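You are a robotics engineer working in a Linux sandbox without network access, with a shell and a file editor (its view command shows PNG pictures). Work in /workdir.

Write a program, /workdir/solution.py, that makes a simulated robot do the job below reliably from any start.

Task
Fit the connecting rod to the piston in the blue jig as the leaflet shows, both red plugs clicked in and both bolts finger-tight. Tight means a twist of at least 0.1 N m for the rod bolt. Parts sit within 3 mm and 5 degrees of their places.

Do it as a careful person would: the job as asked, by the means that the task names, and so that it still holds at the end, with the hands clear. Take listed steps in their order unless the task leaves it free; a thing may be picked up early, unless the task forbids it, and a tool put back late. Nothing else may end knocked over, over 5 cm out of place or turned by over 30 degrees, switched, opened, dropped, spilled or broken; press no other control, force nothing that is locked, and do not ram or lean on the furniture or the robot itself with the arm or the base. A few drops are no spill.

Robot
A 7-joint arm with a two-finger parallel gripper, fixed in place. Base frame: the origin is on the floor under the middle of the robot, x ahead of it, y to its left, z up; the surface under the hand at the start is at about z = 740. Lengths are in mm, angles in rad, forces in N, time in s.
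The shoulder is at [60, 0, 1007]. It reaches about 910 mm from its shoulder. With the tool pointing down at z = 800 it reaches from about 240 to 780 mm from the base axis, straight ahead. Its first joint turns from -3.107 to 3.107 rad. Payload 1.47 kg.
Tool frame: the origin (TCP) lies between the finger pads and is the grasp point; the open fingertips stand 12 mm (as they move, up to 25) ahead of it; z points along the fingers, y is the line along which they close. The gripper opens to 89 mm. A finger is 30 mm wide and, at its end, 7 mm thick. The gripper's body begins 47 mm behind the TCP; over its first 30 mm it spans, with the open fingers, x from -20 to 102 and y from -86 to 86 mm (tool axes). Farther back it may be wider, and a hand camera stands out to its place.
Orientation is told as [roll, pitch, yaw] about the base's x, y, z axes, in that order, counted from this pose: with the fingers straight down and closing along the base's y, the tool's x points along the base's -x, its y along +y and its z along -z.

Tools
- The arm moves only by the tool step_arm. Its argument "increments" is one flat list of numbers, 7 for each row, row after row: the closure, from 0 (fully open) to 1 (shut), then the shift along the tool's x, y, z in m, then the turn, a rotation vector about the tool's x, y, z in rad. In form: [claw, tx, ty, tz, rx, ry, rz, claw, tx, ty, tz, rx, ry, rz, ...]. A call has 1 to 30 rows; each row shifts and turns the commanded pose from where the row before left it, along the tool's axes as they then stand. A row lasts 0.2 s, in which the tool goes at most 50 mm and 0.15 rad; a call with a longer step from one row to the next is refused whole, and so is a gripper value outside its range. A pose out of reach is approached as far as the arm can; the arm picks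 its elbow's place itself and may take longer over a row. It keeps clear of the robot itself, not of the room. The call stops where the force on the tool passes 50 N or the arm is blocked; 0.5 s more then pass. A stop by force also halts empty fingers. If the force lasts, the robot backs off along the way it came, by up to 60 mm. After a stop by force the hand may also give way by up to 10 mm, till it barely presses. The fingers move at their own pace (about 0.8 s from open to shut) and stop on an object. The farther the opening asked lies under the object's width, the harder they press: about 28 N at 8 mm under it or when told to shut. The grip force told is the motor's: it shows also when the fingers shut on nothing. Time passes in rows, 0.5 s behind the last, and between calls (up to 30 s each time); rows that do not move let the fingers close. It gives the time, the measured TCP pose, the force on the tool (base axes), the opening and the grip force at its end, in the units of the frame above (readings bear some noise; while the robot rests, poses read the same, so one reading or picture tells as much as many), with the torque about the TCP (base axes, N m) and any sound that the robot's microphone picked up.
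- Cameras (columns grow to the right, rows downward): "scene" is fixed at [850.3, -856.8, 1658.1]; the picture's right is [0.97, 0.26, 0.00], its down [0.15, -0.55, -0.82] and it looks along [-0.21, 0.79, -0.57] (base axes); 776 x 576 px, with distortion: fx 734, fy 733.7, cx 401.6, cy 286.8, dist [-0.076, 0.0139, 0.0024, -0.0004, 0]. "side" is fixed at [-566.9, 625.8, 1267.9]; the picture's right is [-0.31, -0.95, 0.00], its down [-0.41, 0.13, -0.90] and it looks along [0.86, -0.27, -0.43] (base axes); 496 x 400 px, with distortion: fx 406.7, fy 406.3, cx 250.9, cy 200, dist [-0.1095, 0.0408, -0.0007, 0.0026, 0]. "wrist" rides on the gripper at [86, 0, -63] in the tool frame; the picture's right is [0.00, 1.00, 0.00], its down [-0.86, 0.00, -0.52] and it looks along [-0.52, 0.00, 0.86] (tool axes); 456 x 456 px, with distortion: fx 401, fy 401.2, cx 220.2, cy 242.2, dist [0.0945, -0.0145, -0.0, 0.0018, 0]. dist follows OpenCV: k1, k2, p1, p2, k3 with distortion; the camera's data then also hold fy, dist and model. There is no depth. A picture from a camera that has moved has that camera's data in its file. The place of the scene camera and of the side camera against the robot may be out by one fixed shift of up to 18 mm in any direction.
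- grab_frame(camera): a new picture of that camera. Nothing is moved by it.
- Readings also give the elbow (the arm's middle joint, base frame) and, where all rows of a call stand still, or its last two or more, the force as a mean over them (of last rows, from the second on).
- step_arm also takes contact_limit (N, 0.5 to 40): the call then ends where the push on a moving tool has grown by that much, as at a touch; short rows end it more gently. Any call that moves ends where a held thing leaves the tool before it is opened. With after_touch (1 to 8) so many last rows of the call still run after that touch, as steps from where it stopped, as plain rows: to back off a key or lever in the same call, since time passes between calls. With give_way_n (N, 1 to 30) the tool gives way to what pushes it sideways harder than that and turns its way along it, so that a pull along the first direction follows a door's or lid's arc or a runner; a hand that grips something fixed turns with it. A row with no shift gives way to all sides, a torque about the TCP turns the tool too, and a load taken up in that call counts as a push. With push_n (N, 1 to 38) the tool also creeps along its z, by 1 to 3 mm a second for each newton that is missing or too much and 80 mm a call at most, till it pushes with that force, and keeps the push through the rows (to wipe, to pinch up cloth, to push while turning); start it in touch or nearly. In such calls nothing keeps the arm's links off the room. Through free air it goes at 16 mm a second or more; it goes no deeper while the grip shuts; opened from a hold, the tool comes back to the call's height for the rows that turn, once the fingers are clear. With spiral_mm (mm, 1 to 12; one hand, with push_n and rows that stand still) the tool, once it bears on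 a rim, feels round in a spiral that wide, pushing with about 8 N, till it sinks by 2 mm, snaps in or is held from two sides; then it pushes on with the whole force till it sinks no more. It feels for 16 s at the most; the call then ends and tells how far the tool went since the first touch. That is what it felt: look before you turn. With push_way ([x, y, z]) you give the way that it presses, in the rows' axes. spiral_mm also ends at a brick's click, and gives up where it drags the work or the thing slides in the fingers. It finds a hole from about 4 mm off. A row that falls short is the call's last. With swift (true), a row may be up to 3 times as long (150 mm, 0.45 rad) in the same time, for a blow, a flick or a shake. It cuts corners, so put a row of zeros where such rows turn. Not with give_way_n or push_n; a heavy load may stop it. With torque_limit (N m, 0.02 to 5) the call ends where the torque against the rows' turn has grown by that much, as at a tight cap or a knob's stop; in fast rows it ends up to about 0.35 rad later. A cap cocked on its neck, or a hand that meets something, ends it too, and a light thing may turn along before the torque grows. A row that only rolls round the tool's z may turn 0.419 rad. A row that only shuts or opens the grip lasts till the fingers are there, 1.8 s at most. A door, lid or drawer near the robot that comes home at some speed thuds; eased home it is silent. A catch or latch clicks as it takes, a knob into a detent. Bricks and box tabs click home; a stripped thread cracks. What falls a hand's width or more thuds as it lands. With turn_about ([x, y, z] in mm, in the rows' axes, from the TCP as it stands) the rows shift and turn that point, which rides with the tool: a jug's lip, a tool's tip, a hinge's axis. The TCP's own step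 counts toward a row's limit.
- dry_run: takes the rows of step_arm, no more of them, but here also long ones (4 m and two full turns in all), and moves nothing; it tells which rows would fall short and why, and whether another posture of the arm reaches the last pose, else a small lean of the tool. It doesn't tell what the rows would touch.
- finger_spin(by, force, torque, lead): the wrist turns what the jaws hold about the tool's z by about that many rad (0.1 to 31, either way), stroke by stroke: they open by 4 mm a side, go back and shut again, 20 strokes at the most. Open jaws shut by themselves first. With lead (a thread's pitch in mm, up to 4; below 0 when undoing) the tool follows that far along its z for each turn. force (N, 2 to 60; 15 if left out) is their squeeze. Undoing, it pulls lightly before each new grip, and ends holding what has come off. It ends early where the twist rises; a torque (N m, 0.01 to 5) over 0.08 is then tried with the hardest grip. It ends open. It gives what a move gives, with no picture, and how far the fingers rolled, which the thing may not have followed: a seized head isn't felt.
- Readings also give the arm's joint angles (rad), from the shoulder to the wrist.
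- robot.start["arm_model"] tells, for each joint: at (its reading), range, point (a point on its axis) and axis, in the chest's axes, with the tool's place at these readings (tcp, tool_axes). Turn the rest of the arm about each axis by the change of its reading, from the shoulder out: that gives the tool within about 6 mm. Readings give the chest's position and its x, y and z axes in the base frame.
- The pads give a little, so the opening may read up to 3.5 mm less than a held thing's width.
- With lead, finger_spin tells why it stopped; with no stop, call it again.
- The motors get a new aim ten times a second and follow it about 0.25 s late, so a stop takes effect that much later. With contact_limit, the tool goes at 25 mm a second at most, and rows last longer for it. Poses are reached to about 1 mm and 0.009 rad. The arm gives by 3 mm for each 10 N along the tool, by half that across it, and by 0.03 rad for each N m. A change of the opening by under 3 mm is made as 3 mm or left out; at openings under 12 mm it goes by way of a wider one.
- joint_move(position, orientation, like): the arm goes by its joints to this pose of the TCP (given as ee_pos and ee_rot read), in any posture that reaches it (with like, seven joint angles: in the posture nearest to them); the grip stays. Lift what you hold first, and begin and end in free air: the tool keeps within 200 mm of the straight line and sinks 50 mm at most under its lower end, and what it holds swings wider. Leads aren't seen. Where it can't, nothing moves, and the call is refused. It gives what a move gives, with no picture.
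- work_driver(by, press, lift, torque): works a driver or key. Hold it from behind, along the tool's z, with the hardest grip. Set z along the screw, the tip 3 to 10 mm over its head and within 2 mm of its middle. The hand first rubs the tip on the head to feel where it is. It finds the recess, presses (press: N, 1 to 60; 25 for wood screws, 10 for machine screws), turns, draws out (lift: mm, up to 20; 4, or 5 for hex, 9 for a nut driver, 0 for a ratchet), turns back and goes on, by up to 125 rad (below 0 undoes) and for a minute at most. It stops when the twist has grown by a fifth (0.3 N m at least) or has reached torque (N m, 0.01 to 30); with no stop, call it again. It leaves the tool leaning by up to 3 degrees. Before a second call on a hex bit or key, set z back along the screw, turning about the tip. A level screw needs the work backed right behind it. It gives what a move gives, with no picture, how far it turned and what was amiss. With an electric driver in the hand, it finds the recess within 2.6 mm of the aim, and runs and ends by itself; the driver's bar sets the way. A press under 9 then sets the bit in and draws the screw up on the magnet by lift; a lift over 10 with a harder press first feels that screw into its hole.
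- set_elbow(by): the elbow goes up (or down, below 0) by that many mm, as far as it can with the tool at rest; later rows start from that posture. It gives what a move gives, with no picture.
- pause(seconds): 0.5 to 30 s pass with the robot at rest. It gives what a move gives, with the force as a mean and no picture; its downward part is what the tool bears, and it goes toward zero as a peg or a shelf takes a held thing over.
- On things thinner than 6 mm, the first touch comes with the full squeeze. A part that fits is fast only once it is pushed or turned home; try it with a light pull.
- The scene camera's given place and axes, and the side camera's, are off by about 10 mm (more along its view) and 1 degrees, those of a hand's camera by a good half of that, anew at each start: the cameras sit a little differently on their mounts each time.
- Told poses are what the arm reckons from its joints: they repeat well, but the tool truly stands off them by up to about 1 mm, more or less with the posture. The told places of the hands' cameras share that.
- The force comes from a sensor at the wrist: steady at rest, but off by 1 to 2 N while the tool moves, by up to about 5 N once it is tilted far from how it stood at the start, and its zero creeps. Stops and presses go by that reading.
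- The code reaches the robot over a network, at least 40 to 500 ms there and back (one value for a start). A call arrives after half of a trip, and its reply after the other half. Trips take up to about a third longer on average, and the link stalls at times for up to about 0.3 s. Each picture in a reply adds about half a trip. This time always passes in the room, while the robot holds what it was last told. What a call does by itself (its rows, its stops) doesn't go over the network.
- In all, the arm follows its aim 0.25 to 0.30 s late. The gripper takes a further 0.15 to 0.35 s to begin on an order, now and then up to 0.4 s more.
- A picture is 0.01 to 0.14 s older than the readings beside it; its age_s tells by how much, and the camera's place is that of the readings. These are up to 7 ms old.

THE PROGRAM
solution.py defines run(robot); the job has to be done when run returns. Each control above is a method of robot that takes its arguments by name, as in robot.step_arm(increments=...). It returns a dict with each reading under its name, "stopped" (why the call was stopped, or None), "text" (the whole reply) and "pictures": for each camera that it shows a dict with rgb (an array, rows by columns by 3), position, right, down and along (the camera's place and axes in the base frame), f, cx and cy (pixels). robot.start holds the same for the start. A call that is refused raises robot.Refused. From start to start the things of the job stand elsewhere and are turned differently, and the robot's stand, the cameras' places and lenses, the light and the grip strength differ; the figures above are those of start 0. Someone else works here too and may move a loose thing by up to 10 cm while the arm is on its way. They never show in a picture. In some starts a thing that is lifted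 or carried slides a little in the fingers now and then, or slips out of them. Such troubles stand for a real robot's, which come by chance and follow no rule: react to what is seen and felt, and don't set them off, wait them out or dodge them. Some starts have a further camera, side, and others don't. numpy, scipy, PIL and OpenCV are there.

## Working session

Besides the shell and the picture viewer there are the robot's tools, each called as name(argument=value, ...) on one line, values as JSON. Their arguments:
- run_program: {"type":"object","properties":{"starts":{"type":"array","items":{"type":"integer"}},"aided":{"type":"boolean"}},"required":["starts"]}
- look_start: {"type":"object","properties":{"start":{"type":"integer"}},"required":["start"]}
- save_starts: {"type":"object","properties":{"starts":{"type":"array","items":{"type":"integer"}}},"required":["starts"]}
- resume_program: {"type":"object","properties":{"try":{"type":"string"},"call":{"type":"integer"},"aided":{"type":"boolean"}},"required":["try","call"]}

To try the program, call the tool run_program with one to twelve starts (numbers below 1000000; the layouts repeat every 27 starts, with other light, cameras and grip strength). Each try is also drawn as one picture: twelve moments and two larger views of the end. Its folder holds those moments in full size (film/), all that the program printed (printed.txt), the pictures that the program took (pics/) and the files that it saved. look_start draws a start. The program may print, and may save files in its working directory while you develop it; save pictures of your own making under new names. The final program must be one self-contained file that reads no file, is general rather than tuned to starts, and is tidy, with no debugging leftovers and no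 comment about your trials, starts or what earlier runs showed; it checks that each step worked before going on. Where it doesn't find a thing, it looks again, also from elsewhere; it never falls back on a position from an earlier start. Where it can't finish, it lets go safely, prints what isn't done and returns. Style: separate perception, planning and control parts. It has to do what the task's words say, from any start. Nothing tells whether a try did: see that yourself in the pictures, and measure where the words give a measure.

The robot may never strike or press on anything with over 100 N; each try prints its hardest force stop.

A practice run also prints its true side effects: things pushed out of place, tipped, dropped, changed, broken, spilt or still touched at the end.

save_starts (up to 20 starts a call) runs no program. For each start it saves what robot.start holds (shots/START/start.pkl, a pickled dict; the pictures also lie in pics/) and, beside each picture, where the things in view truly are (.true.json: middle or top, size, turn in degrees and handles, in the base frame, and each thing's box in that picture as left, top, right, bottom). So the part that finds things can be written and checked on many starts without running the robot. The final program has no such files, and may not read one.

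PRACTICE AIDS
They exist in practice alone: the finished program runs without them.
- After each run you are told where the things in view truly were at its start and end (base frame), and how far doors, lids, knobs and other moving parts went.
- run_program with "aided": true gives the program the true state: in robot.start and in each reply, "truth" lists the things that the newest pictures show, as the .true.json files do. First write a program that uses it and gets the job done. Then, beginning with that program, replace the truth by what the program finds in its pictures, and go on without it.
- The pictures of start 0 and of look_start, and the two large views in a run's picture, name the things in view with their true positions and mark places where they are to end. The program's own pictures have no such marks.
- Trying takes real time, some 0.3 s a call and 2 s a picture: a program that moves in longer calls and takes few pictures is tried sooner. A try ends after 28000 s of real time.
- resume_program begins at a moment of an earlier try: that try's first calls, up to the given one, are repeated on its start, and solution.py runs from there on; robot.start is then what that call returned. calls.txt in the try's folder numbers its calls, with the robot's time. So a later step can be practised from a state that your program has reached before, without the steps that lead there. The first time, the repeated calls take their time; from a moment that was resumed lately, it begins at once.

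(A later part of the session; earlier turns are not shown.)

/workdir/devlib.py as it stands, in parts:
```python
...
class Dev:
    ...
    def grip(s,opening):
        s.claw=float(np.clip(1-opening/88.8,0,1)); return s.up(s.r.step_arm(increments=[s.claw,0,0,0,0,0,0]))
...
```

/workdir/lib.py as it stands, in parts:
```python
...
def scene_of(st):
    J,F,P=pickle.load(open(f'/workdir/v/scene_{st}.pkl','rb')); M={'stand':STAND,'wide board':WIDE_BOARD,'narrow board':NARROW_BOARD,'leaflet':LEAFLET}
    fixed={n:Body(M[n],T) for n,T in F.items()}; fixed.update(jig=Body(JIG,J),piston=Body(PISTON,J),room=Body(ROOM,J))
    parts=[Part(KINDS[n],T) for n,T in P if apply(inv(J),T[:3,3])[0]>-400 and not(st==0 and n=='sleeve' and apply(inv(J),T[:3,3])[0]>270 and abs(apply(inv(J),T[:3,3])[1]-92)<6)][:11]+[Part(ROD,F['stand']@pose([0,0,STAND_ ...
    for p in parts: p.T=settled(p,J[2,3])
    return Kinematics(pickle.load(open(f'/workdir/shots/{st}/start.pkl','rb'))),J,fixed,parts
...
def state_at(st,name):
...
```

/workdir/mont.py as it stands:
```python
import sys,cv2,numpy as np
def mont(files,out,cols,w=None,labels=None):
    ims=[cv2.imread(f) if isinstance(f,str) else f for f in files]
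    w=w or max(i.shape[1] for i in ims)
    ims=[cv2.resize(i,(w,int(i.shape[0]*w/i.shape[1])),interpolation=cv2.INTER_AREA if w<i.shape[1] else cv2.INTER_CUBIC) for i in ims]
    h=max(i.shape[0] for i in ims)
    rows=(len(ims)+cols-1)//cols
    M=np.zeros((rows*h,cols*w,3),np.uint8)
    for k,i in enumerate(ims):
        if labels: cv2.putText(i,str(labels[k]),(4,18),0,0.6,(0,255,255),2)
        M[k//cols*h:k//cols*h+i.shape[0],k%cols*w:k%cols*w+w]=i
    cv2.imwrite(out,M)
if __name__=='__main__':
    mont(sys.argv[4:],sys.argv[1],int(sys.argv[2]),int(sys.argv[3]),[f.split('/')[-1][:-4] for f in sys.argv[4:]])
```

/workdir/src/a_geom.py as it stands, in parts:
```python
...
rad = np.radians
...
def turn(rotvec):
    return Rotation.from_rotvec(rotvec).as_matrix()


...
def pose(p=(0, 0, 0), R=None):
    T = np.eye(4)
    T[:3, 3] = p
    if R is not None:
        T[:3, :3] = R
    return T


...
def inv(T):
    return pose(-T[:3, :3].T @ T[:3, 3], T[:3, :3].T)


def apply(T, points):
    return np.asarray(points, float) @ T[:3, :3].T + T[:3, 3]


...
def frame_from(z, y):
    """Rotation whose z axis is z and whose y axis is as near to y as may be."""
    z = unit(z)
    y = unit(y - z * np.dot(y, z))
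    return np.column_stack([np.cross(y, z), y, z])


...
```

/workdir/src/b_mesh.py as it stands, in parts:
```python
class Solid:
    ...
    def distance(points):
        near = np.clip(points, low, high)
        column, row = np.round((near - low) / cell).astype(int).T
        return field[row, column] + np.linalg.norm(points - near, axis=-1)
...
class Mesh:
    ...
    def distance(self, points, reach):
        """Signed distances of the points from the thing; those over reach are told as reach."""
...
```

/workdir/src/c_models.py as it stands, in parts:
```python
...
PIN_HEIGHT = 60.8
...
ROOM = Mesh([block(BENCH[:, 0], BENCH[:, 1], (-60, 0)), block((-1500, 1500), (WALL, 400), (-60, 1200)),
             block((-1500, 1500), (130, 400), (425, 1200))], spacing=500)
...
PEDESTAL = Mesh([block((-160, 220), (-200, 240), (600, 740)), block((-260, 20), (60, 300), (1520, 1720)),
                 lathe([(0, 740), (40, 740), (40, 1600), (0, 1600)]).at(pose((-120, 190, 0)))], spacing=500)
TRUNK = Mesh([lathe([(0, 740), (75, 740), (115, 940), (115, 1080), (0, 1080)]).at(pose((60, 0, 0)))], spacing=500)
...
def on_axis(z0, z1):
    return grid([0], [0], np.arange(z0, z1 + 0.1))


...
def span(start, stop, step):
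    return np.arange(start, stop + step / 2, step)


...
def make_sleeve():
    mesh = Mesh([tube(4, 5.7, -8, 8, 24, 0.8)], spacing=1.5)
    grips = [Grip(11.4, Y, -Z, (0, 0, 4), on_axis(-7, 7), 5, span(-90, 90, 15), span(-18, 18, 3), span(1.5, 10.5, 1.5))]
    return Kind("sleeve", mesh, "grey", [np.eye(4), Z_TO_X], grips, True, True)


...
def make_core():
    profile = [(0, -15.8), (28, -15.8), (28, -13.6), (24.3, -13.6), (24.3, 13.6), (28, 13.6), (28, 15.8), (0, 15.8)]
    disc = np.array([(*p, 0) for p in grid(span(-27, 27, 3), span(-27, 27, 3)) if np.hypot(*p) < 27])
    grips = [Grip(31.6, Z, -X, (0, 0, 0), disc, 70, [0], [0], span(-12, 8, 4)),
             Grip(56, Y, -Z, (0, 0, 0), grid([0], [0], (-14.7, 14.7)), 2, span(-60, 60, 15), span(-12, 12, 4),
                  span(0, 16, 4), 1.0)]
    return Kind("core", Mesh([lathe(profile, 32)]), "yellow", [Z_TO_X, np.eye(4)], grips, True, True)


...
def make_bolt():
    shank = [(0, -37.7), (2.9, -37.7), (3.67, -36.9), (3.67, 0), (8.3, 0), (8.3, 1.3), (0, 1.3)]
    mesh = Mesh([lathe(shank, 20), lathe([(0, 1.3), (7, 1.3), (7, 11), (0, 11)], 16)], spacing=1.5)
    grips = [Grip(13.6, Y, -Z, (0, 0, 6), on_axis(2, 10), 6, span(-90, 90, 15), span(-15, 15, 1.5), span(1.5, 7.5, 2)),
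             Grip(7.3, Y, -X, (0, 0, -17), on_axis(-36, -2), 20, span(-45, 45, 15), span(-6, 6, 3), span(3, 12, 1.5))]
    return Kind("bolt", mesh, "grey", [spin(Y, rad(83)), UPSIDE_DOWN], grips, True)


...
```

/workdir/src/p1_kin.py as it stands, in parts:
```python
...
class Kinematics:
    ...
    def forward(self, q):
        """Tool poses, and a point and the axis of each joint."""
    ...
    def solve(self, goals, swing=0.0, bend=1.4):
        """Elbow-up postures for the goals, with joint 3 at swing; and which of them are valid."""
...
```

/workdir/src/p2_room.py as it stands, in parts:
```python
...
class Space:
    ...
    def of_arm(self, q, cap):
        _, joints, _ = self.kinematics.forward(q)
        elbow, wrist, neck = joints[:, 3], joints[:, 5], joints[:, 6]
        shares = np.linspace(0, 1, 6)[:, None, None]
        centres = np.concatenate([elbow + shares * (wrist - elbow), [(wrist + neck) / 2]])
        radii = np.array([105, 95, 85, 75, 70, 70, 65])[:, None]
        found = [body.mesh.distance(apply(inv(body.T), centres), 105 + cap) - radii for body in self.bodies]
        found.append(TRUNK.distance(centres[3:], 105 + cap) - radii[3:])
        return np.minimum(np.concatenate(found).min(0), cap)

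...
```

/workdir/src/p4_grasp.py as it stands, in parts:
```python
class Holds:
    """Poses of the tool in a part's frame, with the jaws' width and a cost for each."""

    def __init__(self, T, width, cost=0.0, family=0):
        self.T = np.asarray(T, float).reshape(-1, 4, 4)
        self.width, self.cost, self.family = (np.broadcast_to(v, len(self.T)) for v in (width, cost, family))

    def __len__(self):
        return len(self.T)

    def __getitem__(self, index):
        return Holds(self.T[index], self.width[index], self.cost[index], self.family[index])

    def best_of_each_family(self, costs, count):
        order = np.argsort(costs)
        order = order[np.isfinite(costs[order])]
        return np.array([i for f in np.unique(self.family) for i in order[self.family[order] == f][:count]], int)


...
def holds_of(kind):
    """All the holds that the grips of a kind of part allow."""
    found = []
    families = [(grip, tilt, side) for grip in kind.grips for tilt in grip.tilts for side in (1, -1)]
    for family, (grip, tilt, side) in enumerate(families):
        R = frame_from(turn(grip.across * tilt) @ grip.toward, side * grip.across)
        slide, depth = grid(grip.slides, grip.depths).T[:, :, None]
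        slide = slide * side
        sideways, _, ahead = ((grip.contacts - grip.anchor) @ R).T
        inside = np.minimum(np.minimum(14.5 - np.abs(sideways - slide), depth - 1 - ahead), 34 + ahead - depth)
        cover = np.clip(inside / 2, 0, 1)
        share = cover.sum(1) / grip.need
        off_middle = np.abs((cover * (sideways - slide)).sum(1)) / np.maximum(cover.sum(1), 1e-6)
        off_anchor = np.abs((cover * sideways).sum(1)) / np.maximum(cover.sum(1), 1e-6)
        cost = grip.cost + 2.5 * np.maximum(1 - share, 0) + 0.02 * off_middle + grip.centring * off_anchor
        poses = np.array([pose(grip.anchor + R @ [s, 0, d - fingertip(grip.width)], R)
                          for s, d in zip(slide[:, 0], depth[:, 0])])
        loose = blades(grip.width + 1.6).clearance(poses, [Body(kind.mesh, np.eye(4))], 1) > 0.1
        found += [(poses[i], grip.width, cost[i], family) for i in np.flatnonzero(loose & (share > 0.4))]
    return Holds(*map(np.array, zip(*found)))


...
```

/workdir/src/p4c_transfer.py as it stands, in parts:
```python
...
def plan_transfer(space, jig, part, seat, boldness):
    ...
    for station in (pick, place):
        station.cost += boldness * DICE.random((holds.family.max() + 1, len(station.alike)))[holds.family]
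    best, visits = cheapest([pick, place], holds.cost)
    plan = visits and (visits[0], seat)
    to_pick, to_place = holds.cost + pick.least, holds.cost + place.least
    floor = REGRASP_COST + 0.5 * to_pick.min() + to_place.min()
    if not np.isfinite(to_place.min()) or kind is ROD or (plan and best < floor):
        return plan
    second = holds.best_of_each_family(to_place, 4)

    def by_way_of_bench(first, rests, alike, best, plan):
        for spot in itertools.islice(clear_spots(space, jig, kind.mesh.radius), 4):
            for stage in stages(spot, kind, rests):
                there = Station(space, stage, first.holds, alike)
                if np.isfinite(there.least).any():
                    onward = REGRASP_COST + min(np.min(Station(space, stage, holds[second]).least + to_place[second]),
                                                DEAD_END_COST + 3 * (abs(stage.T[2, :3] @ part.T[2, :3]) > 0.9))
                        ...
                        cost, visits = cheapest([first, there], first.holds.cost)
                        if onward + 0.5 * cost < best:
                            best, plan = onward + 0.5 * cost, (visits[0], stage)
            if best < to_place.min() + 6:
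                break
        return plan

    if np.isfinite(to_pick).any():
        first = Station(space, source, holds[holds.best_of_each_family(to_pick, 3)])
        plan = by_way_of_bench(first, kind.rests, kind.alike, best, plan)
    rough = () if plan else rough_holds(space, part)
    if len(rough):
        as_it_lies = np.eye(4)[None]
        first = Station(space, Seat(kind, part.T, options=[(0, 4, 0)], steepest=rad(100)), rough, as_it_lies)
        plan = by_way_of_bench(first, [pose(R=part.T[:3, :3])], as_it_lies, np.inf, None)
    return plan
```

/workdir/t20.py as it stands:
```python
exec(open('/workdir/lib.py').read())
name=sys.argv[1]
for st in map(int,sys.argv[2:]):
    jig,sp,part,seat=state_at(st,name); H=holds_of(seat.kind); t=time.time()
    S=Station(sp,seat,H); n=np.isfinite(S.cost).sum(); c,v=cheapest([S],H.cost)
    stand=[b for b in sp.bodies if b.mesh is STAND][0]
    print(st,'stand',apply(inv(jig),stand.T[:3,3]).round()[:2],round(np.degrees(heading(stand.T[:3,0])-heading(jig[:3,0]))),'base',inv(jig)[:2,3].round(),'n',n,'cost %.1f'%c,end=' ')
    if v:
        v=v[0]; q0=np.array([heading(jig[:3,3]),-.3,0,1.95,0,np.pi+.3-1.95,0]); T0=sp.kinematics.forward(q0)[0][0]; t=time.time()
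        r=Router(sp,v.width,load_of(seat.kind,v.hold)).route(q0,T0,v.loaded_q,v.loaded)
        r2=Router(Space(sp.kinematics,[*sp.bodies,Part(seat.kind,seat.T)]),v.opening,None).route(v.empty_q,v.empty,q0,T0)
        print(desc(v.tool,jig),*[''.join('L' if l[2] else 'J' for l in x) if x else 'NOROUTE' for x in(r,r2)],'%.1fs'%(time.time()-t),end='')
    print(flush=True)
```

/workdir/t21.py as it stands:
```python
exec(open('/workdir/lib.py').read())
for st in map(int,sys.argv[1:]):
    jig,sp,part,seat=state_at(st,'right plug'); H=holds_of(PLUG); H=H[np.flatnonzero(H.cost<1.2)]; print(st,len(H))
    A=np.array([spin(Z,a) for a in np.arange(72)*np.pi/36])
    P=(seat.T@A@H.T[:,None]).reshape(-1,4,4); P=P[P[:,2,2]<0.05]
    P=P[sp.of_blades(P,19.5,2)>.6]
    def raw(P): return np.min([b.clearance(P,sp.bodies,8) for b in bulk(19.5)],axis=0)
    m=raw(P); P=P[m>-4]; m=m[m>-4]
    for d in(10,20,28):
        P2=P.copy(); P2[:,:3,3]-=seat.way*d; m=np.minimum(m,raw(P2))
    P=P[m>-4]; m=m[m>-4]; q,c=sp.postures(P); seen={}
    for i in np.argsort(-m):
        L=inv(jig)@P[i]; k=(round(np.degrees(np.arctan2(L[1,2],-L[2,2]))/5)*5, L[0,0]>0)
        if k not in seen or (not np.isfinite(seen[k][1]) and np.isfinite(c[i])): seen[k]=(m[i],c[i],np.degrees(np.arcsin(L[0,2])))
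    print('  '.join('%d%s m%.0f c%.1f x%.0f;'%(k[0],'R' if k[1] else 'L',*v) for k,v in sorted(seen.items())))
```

```bash
cd /workdir; python - <<'E'
s=open('src/p4_grasp.py').read()
s=s.replace("""        found += [(poses[i], grip.width, cost[i], family) for i in np.flatnonzero(loose & (share > 0.4))]""",
"""        found += [(poses[i], grip.width, cost[i], 10 * family + i % len(grip.depths))
                  for i in np.flatnonzero(loose & (share > 0.4))]""")
s=s.replace('''    def best_of_each_family(self, costs, count):
        order = np.argsort(costs)
        order = order[np.isfinite(costs[order])]
        return np.array([i for f in np.unique(self.family) for i in order[self.family[order] == f][:count]], int)
''','''    def best_of_each_family(self, costs):
        order = np.argsort(costs)
        order = order[np.isfinite(costs[order])]
        return order[np.unique(self.family[order], return_index=True)[1]]
''')
s=s.replace('''with the jaws' width and a cost for each."""''','''with the jaws' width and a cost for each.

    The holds of a family differ only in how far the jaws stand to one side.
    """''')
open('src/p4_grasp.py','w').write(s)
s=open('src/p4c_transfer.py').read()
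s=s.replace("best_of_each_family(to_place, 4)","best_of_each_family(to_place)").replace("best_of_each_family(to_pick, 3)","best_of_each_family(to_pick)")
open('src/p4c_transfer.py','w').write(s)
s=open('src/c_models.py').read()
s=s.replace("on_axis(-7, 7), 5, span(-90, 90, 15)","on_axis(-7, 7), 5, span(0, 90, 15)").replace("on_axis(2, 10), 6, span(-90, 90, 15)","on_axis(2, 10), 6, span(0, 90, 15)")
s=s.replace("2, span(-60, 60, 15), span(-12, 12, 4)","2, span(0, 60, 15), span(-12, 12, 4)")
open('src/c_models.py','w').write(s)
E
sed -i 's/for d in(10,20,28)/for d in(10,18)/' t21.py
export OMP_NUM_THREADS=1 OPENBLAS_NUM_THREADS=1; python t21.py 4 15 22; python - <<'E'
exec(open('/workdir/lib.py').read())
K=scene_of(4)[0]; print(K.low,K.high)
for st in (4,15):
    jig,sp,part,seat=state_at(st,'right plug'); K=sp.kinematics
    for lean in (60,65,70,75,80):
      for side in(1,-1):
        z=turn(X*rad(lean))@-Z; T=jig@pose([59,0,PIN_HEIGHT]-z*14,frame_from(z,side*np.cross(z,X)))
        out=[]
        for sw,b in((0,1.4),(0,-.7),(.7,1),(-.7,1),(1.2,1),(-1.2,1),(.7,-.7),(-.7,-.7),(1.2,-.7),(-1.2,-.7)):
            q,ok=K.solve(T,sw,b); out.append('%s'%(('ok' if ok[0] else '--')+'%.0f'%sp.of_arm(q,25)[0]))
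        q,ok=K.solve(T,0,-.7)
        print(st,lean,side,*out,q[0])
E
```

```text
4 168
15R m-1 c0.2 x-7;  20R m-1 c0.6 x-7;  45L m-3 cinf x7;  50L m0 cinf x7;  55L m1 c2.0 x-0;  55R m-4 c0.9 x-7;  60L m2 c2.1 x0;  60R m-3 c1.2 x-7;  65L m2 c0.9 x-7;  65R m2 c0.9 x-7;  70L m-1 c2.5 x-7;  70R m-1 c2.5 x-7;  75L m4 c2.6 x-7;  75R m4 c2.6 x-7;  80L m-1 c0.9 x-14;  80R m-1 c0.9 x-14;
15 168
-25R m-0 c0.0 x-7;  -20R m-3 c0.0 x-7;  35R m-3 c1.4 x7;  65R m-3 c0.7 x7;  70L m2 c2.5 x7;  70R m3 c2.5 x7;  75L m3 c2.6 x7;  75R m3 c2.6 x7;  80L m-2 c2.6 x7;  80R m-2 c2.6 x7;
22 168
-25R m-2 c0.0 x-7;  35R m-2 c0.7 x-0;  40R m-2 c1.0 x0;  65R m-2 c0.7 x0;  70L m0 c2.7 x0;  70R m6 c2.5 x0;  75L m5 c2.6 x0;  75R m5 c2.6 x0;  80L m-2 c1.7 x0;  80R m-2 c1.8 x0;
[-3.05 -2.02 -3.05 -0.05 -3.05 -1.66 -3.05] [3.05 2.06 3.05 3.16 3.05 3.11 3.05]
4 60 1 ok1 ok4 ok2 --16 ok6 --23 ok-7 --16 ok-11 --23 [-0.5   0.61  0.    2.83 -0.44 -1.32  1.42]
4 60 -1 ok1 ok4 ok2 --16 ok6 --23 ok-7 --16 ---11 --23 [-0.5   0.61  0.    2.83 -0.44 -1.32 -1.72]
4 65 1 ok-6 --9 ok-3 --21 ok5 --19 ok-6 --21 ok-22 ---124 [-0.5   0.73  0.    2.79 -0.45 -1.48  1.39]
4 65 -1 ok-6 --9 ok-4 --21 ok4 --19 ok-6 --21 ok-22 ---124 [-0.5   0.73  0.    2.79 -0.45 -1.48 -1.75]
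4 70 1 ok-12 --10 ok-9 --18 ok15 ---43 ok-5 --18 ---65 ---43 [-0.49  0.84  0.    2.74 -0.46 -1.62  1.36]
4 70 -1 ok-12 --10 ok-9 --18 ok15 ---43 ok-5 --18 ---65 ---43 [-0.49  0.84  0.    2.74 -0.46 -1.62 -1.78]
4 75 1 ok-13 ---13 ok-6 ---2 --25 ---63 ok-6 ---2 ---37 ---69 [-0.49  0.95  0.    2.69 -0.48 -1.75  1.34]
4 75 -1 ok-13 ---13 ok-6 ---2 --25 ---56 ok-6 ---2 ---39 ---69 [-0.49  0.95  0.    2.69 -0.48 -1.75 -1.8 ]
4 80 1 ok-8 ---36 ok2 ---20 --21 --10 ok-8 ---20 ---33 --25 [-0.48  1.04  0.    2.62 -0.49 -1.86  1.33]
4 80 -1 ok-8 ---36 ok2 ---20 --21 --10 ok-8 ---20 ---34 --25 [-0.48  1.04  0.    2.62 -0.49 -1.86 -1.81]
15 60 1 ok16 ok22 ok19 --25 ok25 --25 ok9 --25 ok-1 ---123 [-0.71  0.61  0.    2.75 -0.65 -1.21  1.42]
15 60 -1 ok16 ok22 ok19 --25 ok25 --25 ok9 --25 ---1 ---122 [-0.71  0.61  0.    2.75 -0.65 -1.21 -1.72]
15 65 1 ok12 ok25 ok16 --25 ok25 --25 ok11 --25 ok-8 --25 [-0.71  0.71  0.    2.72 -0.65 -1.36  1.38]
15 65 -1 ok12 ok25 ok16 --25 ok25 --25 ok11 --25 ---8 --25 [-0.71  0.71  0.    2.72 -0.65 -1.36 -1.76]
15 70 1 ok7 --11 ok11 --15 ok25 --25 ok11 --15 ok-16 --25 [-0.71  0.82  0.    2.68 -0.66 -1.5   1.34]
15 70 -1 ok7 --11 ok11 --15 ok25 --25 ok11 --15 ok-16 --25 [-0.71  0.82  0.    2.68 -0.66 -1.49 -1.8 ]
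15 75 1 ok7 ---12 ok14 ---6 --25 ---8 ok11 ---6 ---66 ---8 [-0.7   0.92  0.    2.62 -0.68 -1.62  1.32]
15 75 -1 ok7 ---12 ok14 ---6 --25 ---7 ok11 ---6 ---66 ---7 [-0.7   0.92  0.    2.62 -0.68 -1.62 -1.83]
15 80 1 ok12 ---35 ok22 ---26 --25 ---72 ok-0 ---26 ---65 ---18 [-0.69  1.01  0.    2.56 -0.69 -1.73  1.3 ]
15 80 -1 ok12 ---35 ok22 ---26 --25 --21 ok-0 ---26 ---65 ---3 [-0.69  1.01  0.    2.56 -0.69 -1.73 -1.85]
```

```bash
cd /workdir; export OMP_NUM_THREADS=1 OPENBLAS_NUM_THREADS=1; python - <<'E'
exec(open('/workdir/lib.py').read())
for st in (4,15):
    jig,sp,part,seat=state_at(st,'right plug'); K=sp.kinematics
    for lean,x in ((50,14),(60,0),(60,14),(60,21),(70,14)):
        z=turn(X*rad(lean))@turn(-Y*rad(x))@-Z; T=jig@pose([62,0,PIN_HEIGHT]-z*14,frame_from(z,np.cross(z,X)))
        for sw,b in((0,1.4),(0,-.7),(.7,1),(1.2,1),(1.6,1),(-.7,1)):
            q,ok=K.solve(T,sw,b); _,j,_=K.forward(q); el,wr,nk=j[:,3],j[:,5],j[:,6]
            c=np.concatenate([el+np.linspace(0,1,6)[:,None,None]*(wr-el),[(wr+nk)/2]])[:,0]; r=np.array([105,95,85,75,70,70,65])
            print(st,lean,x,sw,b,ok[0],q[0],'trunk',(TRUNK.distance(c[3:],200)-r[3:]).round(),'ped %.0f'%(PEDESTAL.distance(c,200)-r).min(),'room %.0f'%(ROOM.distance(apply(inv(jig),c),200)-r).min()) if st==4 and (ok[0] or sw==0) else 0
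print(K.points.round(),K.zero)
E
```

```text
4 50 14 0 1.4 True [-0.14  0.41  0.    2.89  0.16 -1.05  1.4 ] trunk [-12.  -2.   9.  75.] ped 95 room 95
4 50 14 0 -0.7 True [-0.14  0.41  0.    2.89  0.16 -1.05  1.4 ] trunk [-12.  -2.   9.  75.] ped 95 room 95
4 50 14 0.7 1 True [-0.81  0.54  0.7   2.87  0.34 -1.13  1.03] trunk [-6.  4. 17. 78.] ped 95 room 95
4 60 0 0 1.4 True [-0.36  0.06  0.    2.75  2.68  0.75 -1.41] trunk [ 1. 31. 68. 97.] ped 95 room 95
4 60 0 0 -0.7 True [-0.51  0.61  0.    2.82 -0.45 -1.31  1.42] trunk [ 6.  6. 14. 75.] ped 56 room 73
4 60 0 0.7 1 True [-1.08  0.09  0.7   2.75  2.69  0.72 -1.46] trunk [ 3. 33. 70. 98.] ped 95 room 95
4 60 0 1.2 1 True [-1.62  0.21  1.2   2.73  2.72  0.67 -1.62] trunk [  7.  38.  75. 100.] ped 95 room 95
4 60 14 0 1.4 True [-0.18  0.65  0.    2.85  0.09 -1.42  1.47] trunk [ 1. -2.  2. 66.] ped 52 room 68
4 60 14 0 -0.7 True [-0.18  0.65  0.    2.85  0.09 -1.42  1.47] trunk [ 1. -2.  2. 66.] ped 52 room 68
4 60 21 0 1.4 True [-0.12  0.07  0.    2.78 -2.78  0.81 -1.89] trunk [-4. 25. 60. 91.] ped 95 room 95
4 60 21 0 -0.7 True [-0.02  0.67  0.    2.82  0.35 -1.41  1.5 ] trunk [ 6.  4.  9. 70.] ped 48 room 63
4 60 21 -0.7 1 True [ 0.6   0.1  -0.7   2.78 -2.79  0.79 -1.82] trunk [-2. 27. 61. 92.] ped 95 room 95
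4 70 14 0 1.4 False [-0.21  0.87  0.    2.76  0.05 -1.72  1.51] trunk [13. 10.  5. 64.] ped 6 room 36
4 70 14 0 -0.7 False [-0.21  0.87  0.    2.76  0.05 -1.72  1.51] trunk [13. 10.  5. 64.] ped 6 room 36
[[  60.   -0. 1007.]
 [  60.   -0. 1007.]
 [  56.    6. 1300.]
 [  84.  -39. 1301.]
 [ 268. -334. 1352.]
 [ 268. -334. 1352.]
 [ 308. -399. 1255.]] [-1.01 -0.02 -0.    1.67  0.    1.49  2.13]
```

```bash
cd /workdir; python - <<'E'
s=open('src/p2_room.py').read()
s=s.replace("found.append(TRUNK.distance(centres[3:], 105 + cap) - radii[3:])","found.append(TRUNK.distance(centres[3:], 105 + cap) - 40)")
open('src/p2_room.py','w').write(s)
E
export OMP_NUM_THREADS=1 OPENBLAS_NUM_THREADS=1
(python t20.py "right plug" 2 4 10 21 > v/a.txt 2>&1 &  python t20.py "right plug" 15 22 11 14 > v/b.txt 2>&1; wait); cat v/a.txt v/b.txt
```

```text
2 stand [152. -60.] 6 base [ -90. -586.] n 77 cost 3.1 tilt 75 lean  75 cam  180 JLL LLJ 2.5s
4 stand [148. -25.] -9 base [ -40. -485.] n 110 cost 3.6 tilt 60 lean  60 cam  174 JLLLL LJJ 2.3s
10 stand [146. -38.] -6 base [ 312. -382.] n 81 cost 4.0 tilt 75 lean -75 cam   -7 JLL LJJ 1.3s
21 stand [152. -20.] 8 base [ -39. -485.] n 150 cost 2.8 tilt 60 lean  60 cam -180 JL LJJ 1.0s
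15 stand [139. -56.] -19 base [ -92. -486.] n 6 cost 7.4 tilt 75 lean  75 cam  173 JLLLLL LJ 2.2s
22 stand [143. -56.] -2 base [ -90. -489.] n 57 cost 4.8 tilt 75 lean -75 cam   -7 JLLL LLLLJ 2.6s
11 stand [153. -48.] 1 base [-190. -489.] n 95 cost 3.4 tilt 75 lean -75 cam    0 JL LJ 1.0s
14 stand [161. -66.] -3 base [ -91. -586.] n 87 cost 3.2 tilt 75 lean -75 cam    0 JLLL LLJ 2.0s
```

```bash
cd /workdir; export OMP_NUM_THREADS=1 OPENBLAS_NUM_THREADS=1
nohup python t7.py 0 2 4 6 8 10 12 14 16 18 20 22 24 26 > v/plan_a.txt 2>&1 &
nohup python t7.py 1 3 5 7 9 11 13 15 17 19 21 23 25 > v/plan_b.txt 2>&1 &
sleep 2; ls runs | tail -5; ls runs/026*/; grep -v "^ " runs/026*/log.txt | head -20; cat e15.py e16.py | head -60
```

```text
031_start49
031_start50
031_start51
031_start52
031_start53
calls.txt
film
film.png
log.txt
pics
printed.txt
shots.pkl
solution.py
rear bolt pick [-242.73   51.73   40.6 ] r[ -19.5 -171.4  -23.6] open 26.6 
front bolt pick [-201.92   44.97   40.  ] r[162.4  69.  -11.6] open 26.6 
def run(robot):
    s=H(robot,ST,D0,J0,THINGS,list(assembly(J0))[:10]); a=s.arm; R=J0[:3,0]
    try:
        for n in ('rear bolt','front bolt'):
            w=s.fetch(n); insert(s,w,n,push=4,beyond=0); s.leave(w); s.snap(n+' left')
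            p=s.done[-1]; V=s.look(apply(p.T,[0,0,10]),2,(140,170),n+' check',(40,60))
            best=max(span(0,30,1),key=lambda z:evidence(Part(p.kind,shifted(p.T,Z*z)),V,s.bodies()[:-1])[0]); T0=p.T; p.T=shifted(p.T,Z*best)
            p.T=fitted(p,V,s.bodies()[:-1],[3,3,3,.1,.1,.1],[4,2]); L('  ends at',rel(T0,p.T),np.round(evidence(p,V,s.bodies()[:-1]),2))
    finally: s.save()
def run(robot):
    s=H(robot,ST,D0,J0,THINGS,list(assembly(J0))[:10]); a=s.arm; R=J0[:3,0]
    try:
        G=s.down([0,-36.5,SPLIT_HEIGHT+31.5+fingertip(13)],az=0); a.set_jaws(26); s.goto(shifted(G,Z*50)); a.slide(G,2,touch=5); s.rep('over'); s.snap('over'); L(a.q)
        for i in range(4):
            d=robot.finger_spin(by=12,force=15,lead=.05,torque=.15); a._note(d); a.aim=a.T; a.asked=a.opening; L(d['text']); s.rep('spun'); s.snap('spun')
        L(list(d))
    finally: s.save()
```

```bash
cd /workdir; grep -h "heard\|stopped" -r runs/0[12]*/log.txt | cut -c1-200 | sed 's/[-0-9.]\+/N/g' | sort | uniq -c | sort -rn | head -12; grep -h -A14 "spin\|twist" runs/027*/log.txt runs/028*/log.txt 2>/dev/null | cut -c1-260 | head -30; cat v/plan_a.txt v/plan_b.txt | grep -c .; cat v/plan_?.txt | grep "NO\|LOOP"
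```

```text
      2 stopped: the twist at the wrist rose to the torque asked for
      1 touch N p [N  N  N ] F [N  N   N] M [N  N N] op N N t N stopped in row N: the force on the tool changed by as much as was ask {}
      1 touch N p [N   N  N ] F [N N  N] M [N N N  ] op N N t N stopped in row N: the force on the tool changed by as much as was ask {}
      1 touch N p [N   N  N ] F [N  N N] M [N  N  N] op N N t N stopped in row N: the force on the tool changed by as much as was ask {}
      1 touch N p [N   N  N ] F [ N N  N] M [N N N  ] op N N t N stopped in row N: the force on the tool changed by as much as was ask {}
      1 touch N p [N   N  N ] F [ N N  N ] M [N N N  ] op N N t N stopped in row N: the force on the tool changed by as much as was ask {}
      1 touch N p [  N N  N ] F [N  N  N] M [N N  N  ] op N N t N stopped in row N: the force on the tool changed by as much as was asked; the commanded pose now lies on th
      1 touch N p [  N N  N ] F [N  N   N] M [ N N    N  ] op N N t N stopped in row N: the force on the tool changed by as much as was asked; the commanded pose now lies on th
      1 touch N p [  N N  N ] F [ N N  N] M [N  N N] op N N t N stopped in row N: the force on the tool changed by as much as was asked; the commanded pose now lies on the r
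      1 touch N p [   N N  N ] F [N N N] M [N N N  ] op N N t N stopped in row N: the force on the tool changed by as much as was asked; the commanded pose now lies on the row
      1 touch N p [   N N   N ] F [N N  N] M [ N N N] op N N t N stopped in row N: the force on the tool changed by as much as was asked; the commanded pose now lies on
      1 touch N p [   N N   N ] F [N  N   N] M [N N N  ] op N N t N stopped in row N: the force on the tool changed by as much as was asked; the commanded pose now lies on th
stopped: the twist at the wrist rose to the torque asked for
   spun p [ -0.54 -36.13 250.57] F [ 0.3  -0.27  0.12] op 23.1 the twist at the wrist rose to the torque asked for []
clock: 1132.5
ee_pos: [600.0, -88.7, 991.4]
ee_rot: [0.007, 0.014, 1.838]
contact_force: [-0.4, 0.1, 0.0]
mean force: [-0.29, 0.03, 0.1]
moment: [0.01, -0.05, 0.0]
opening: 20.1
grip_force: 0.1
joint angles: [-0.003, 0.251, -0.175, 1.66, 0.028, 1.236, 1.122]
elbow: [182.9, -8.9, 1278.0]
chest position: [0.1, 0.1, 1007.0]
chest axes: [[1.0, 0.0, 0.0], [0.0, 1.0, 0.0], [0.0, 0.0, 1.0]]
fingers rolled: 0.017
strokes: 2
stopped: the twist at the wrist rose to the torque asked for
   spun p [ -0.54 -36.13 250.47] F [-0.03 -0.29  0.1 ] op 20.1 the twist at the wrist rose to the torque asked for []
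['stopped', 'text', 'clock', 'ee_pos', 'ee_rot', 'contact_force', 'mean force', 'moment', 'opening', 'grip_force', 'joint angles', 'elbow', 'chest position', 'chest axes', 'fingers rolled', 'strokes', 'pictures']
33
0 lower shell LOOP
```

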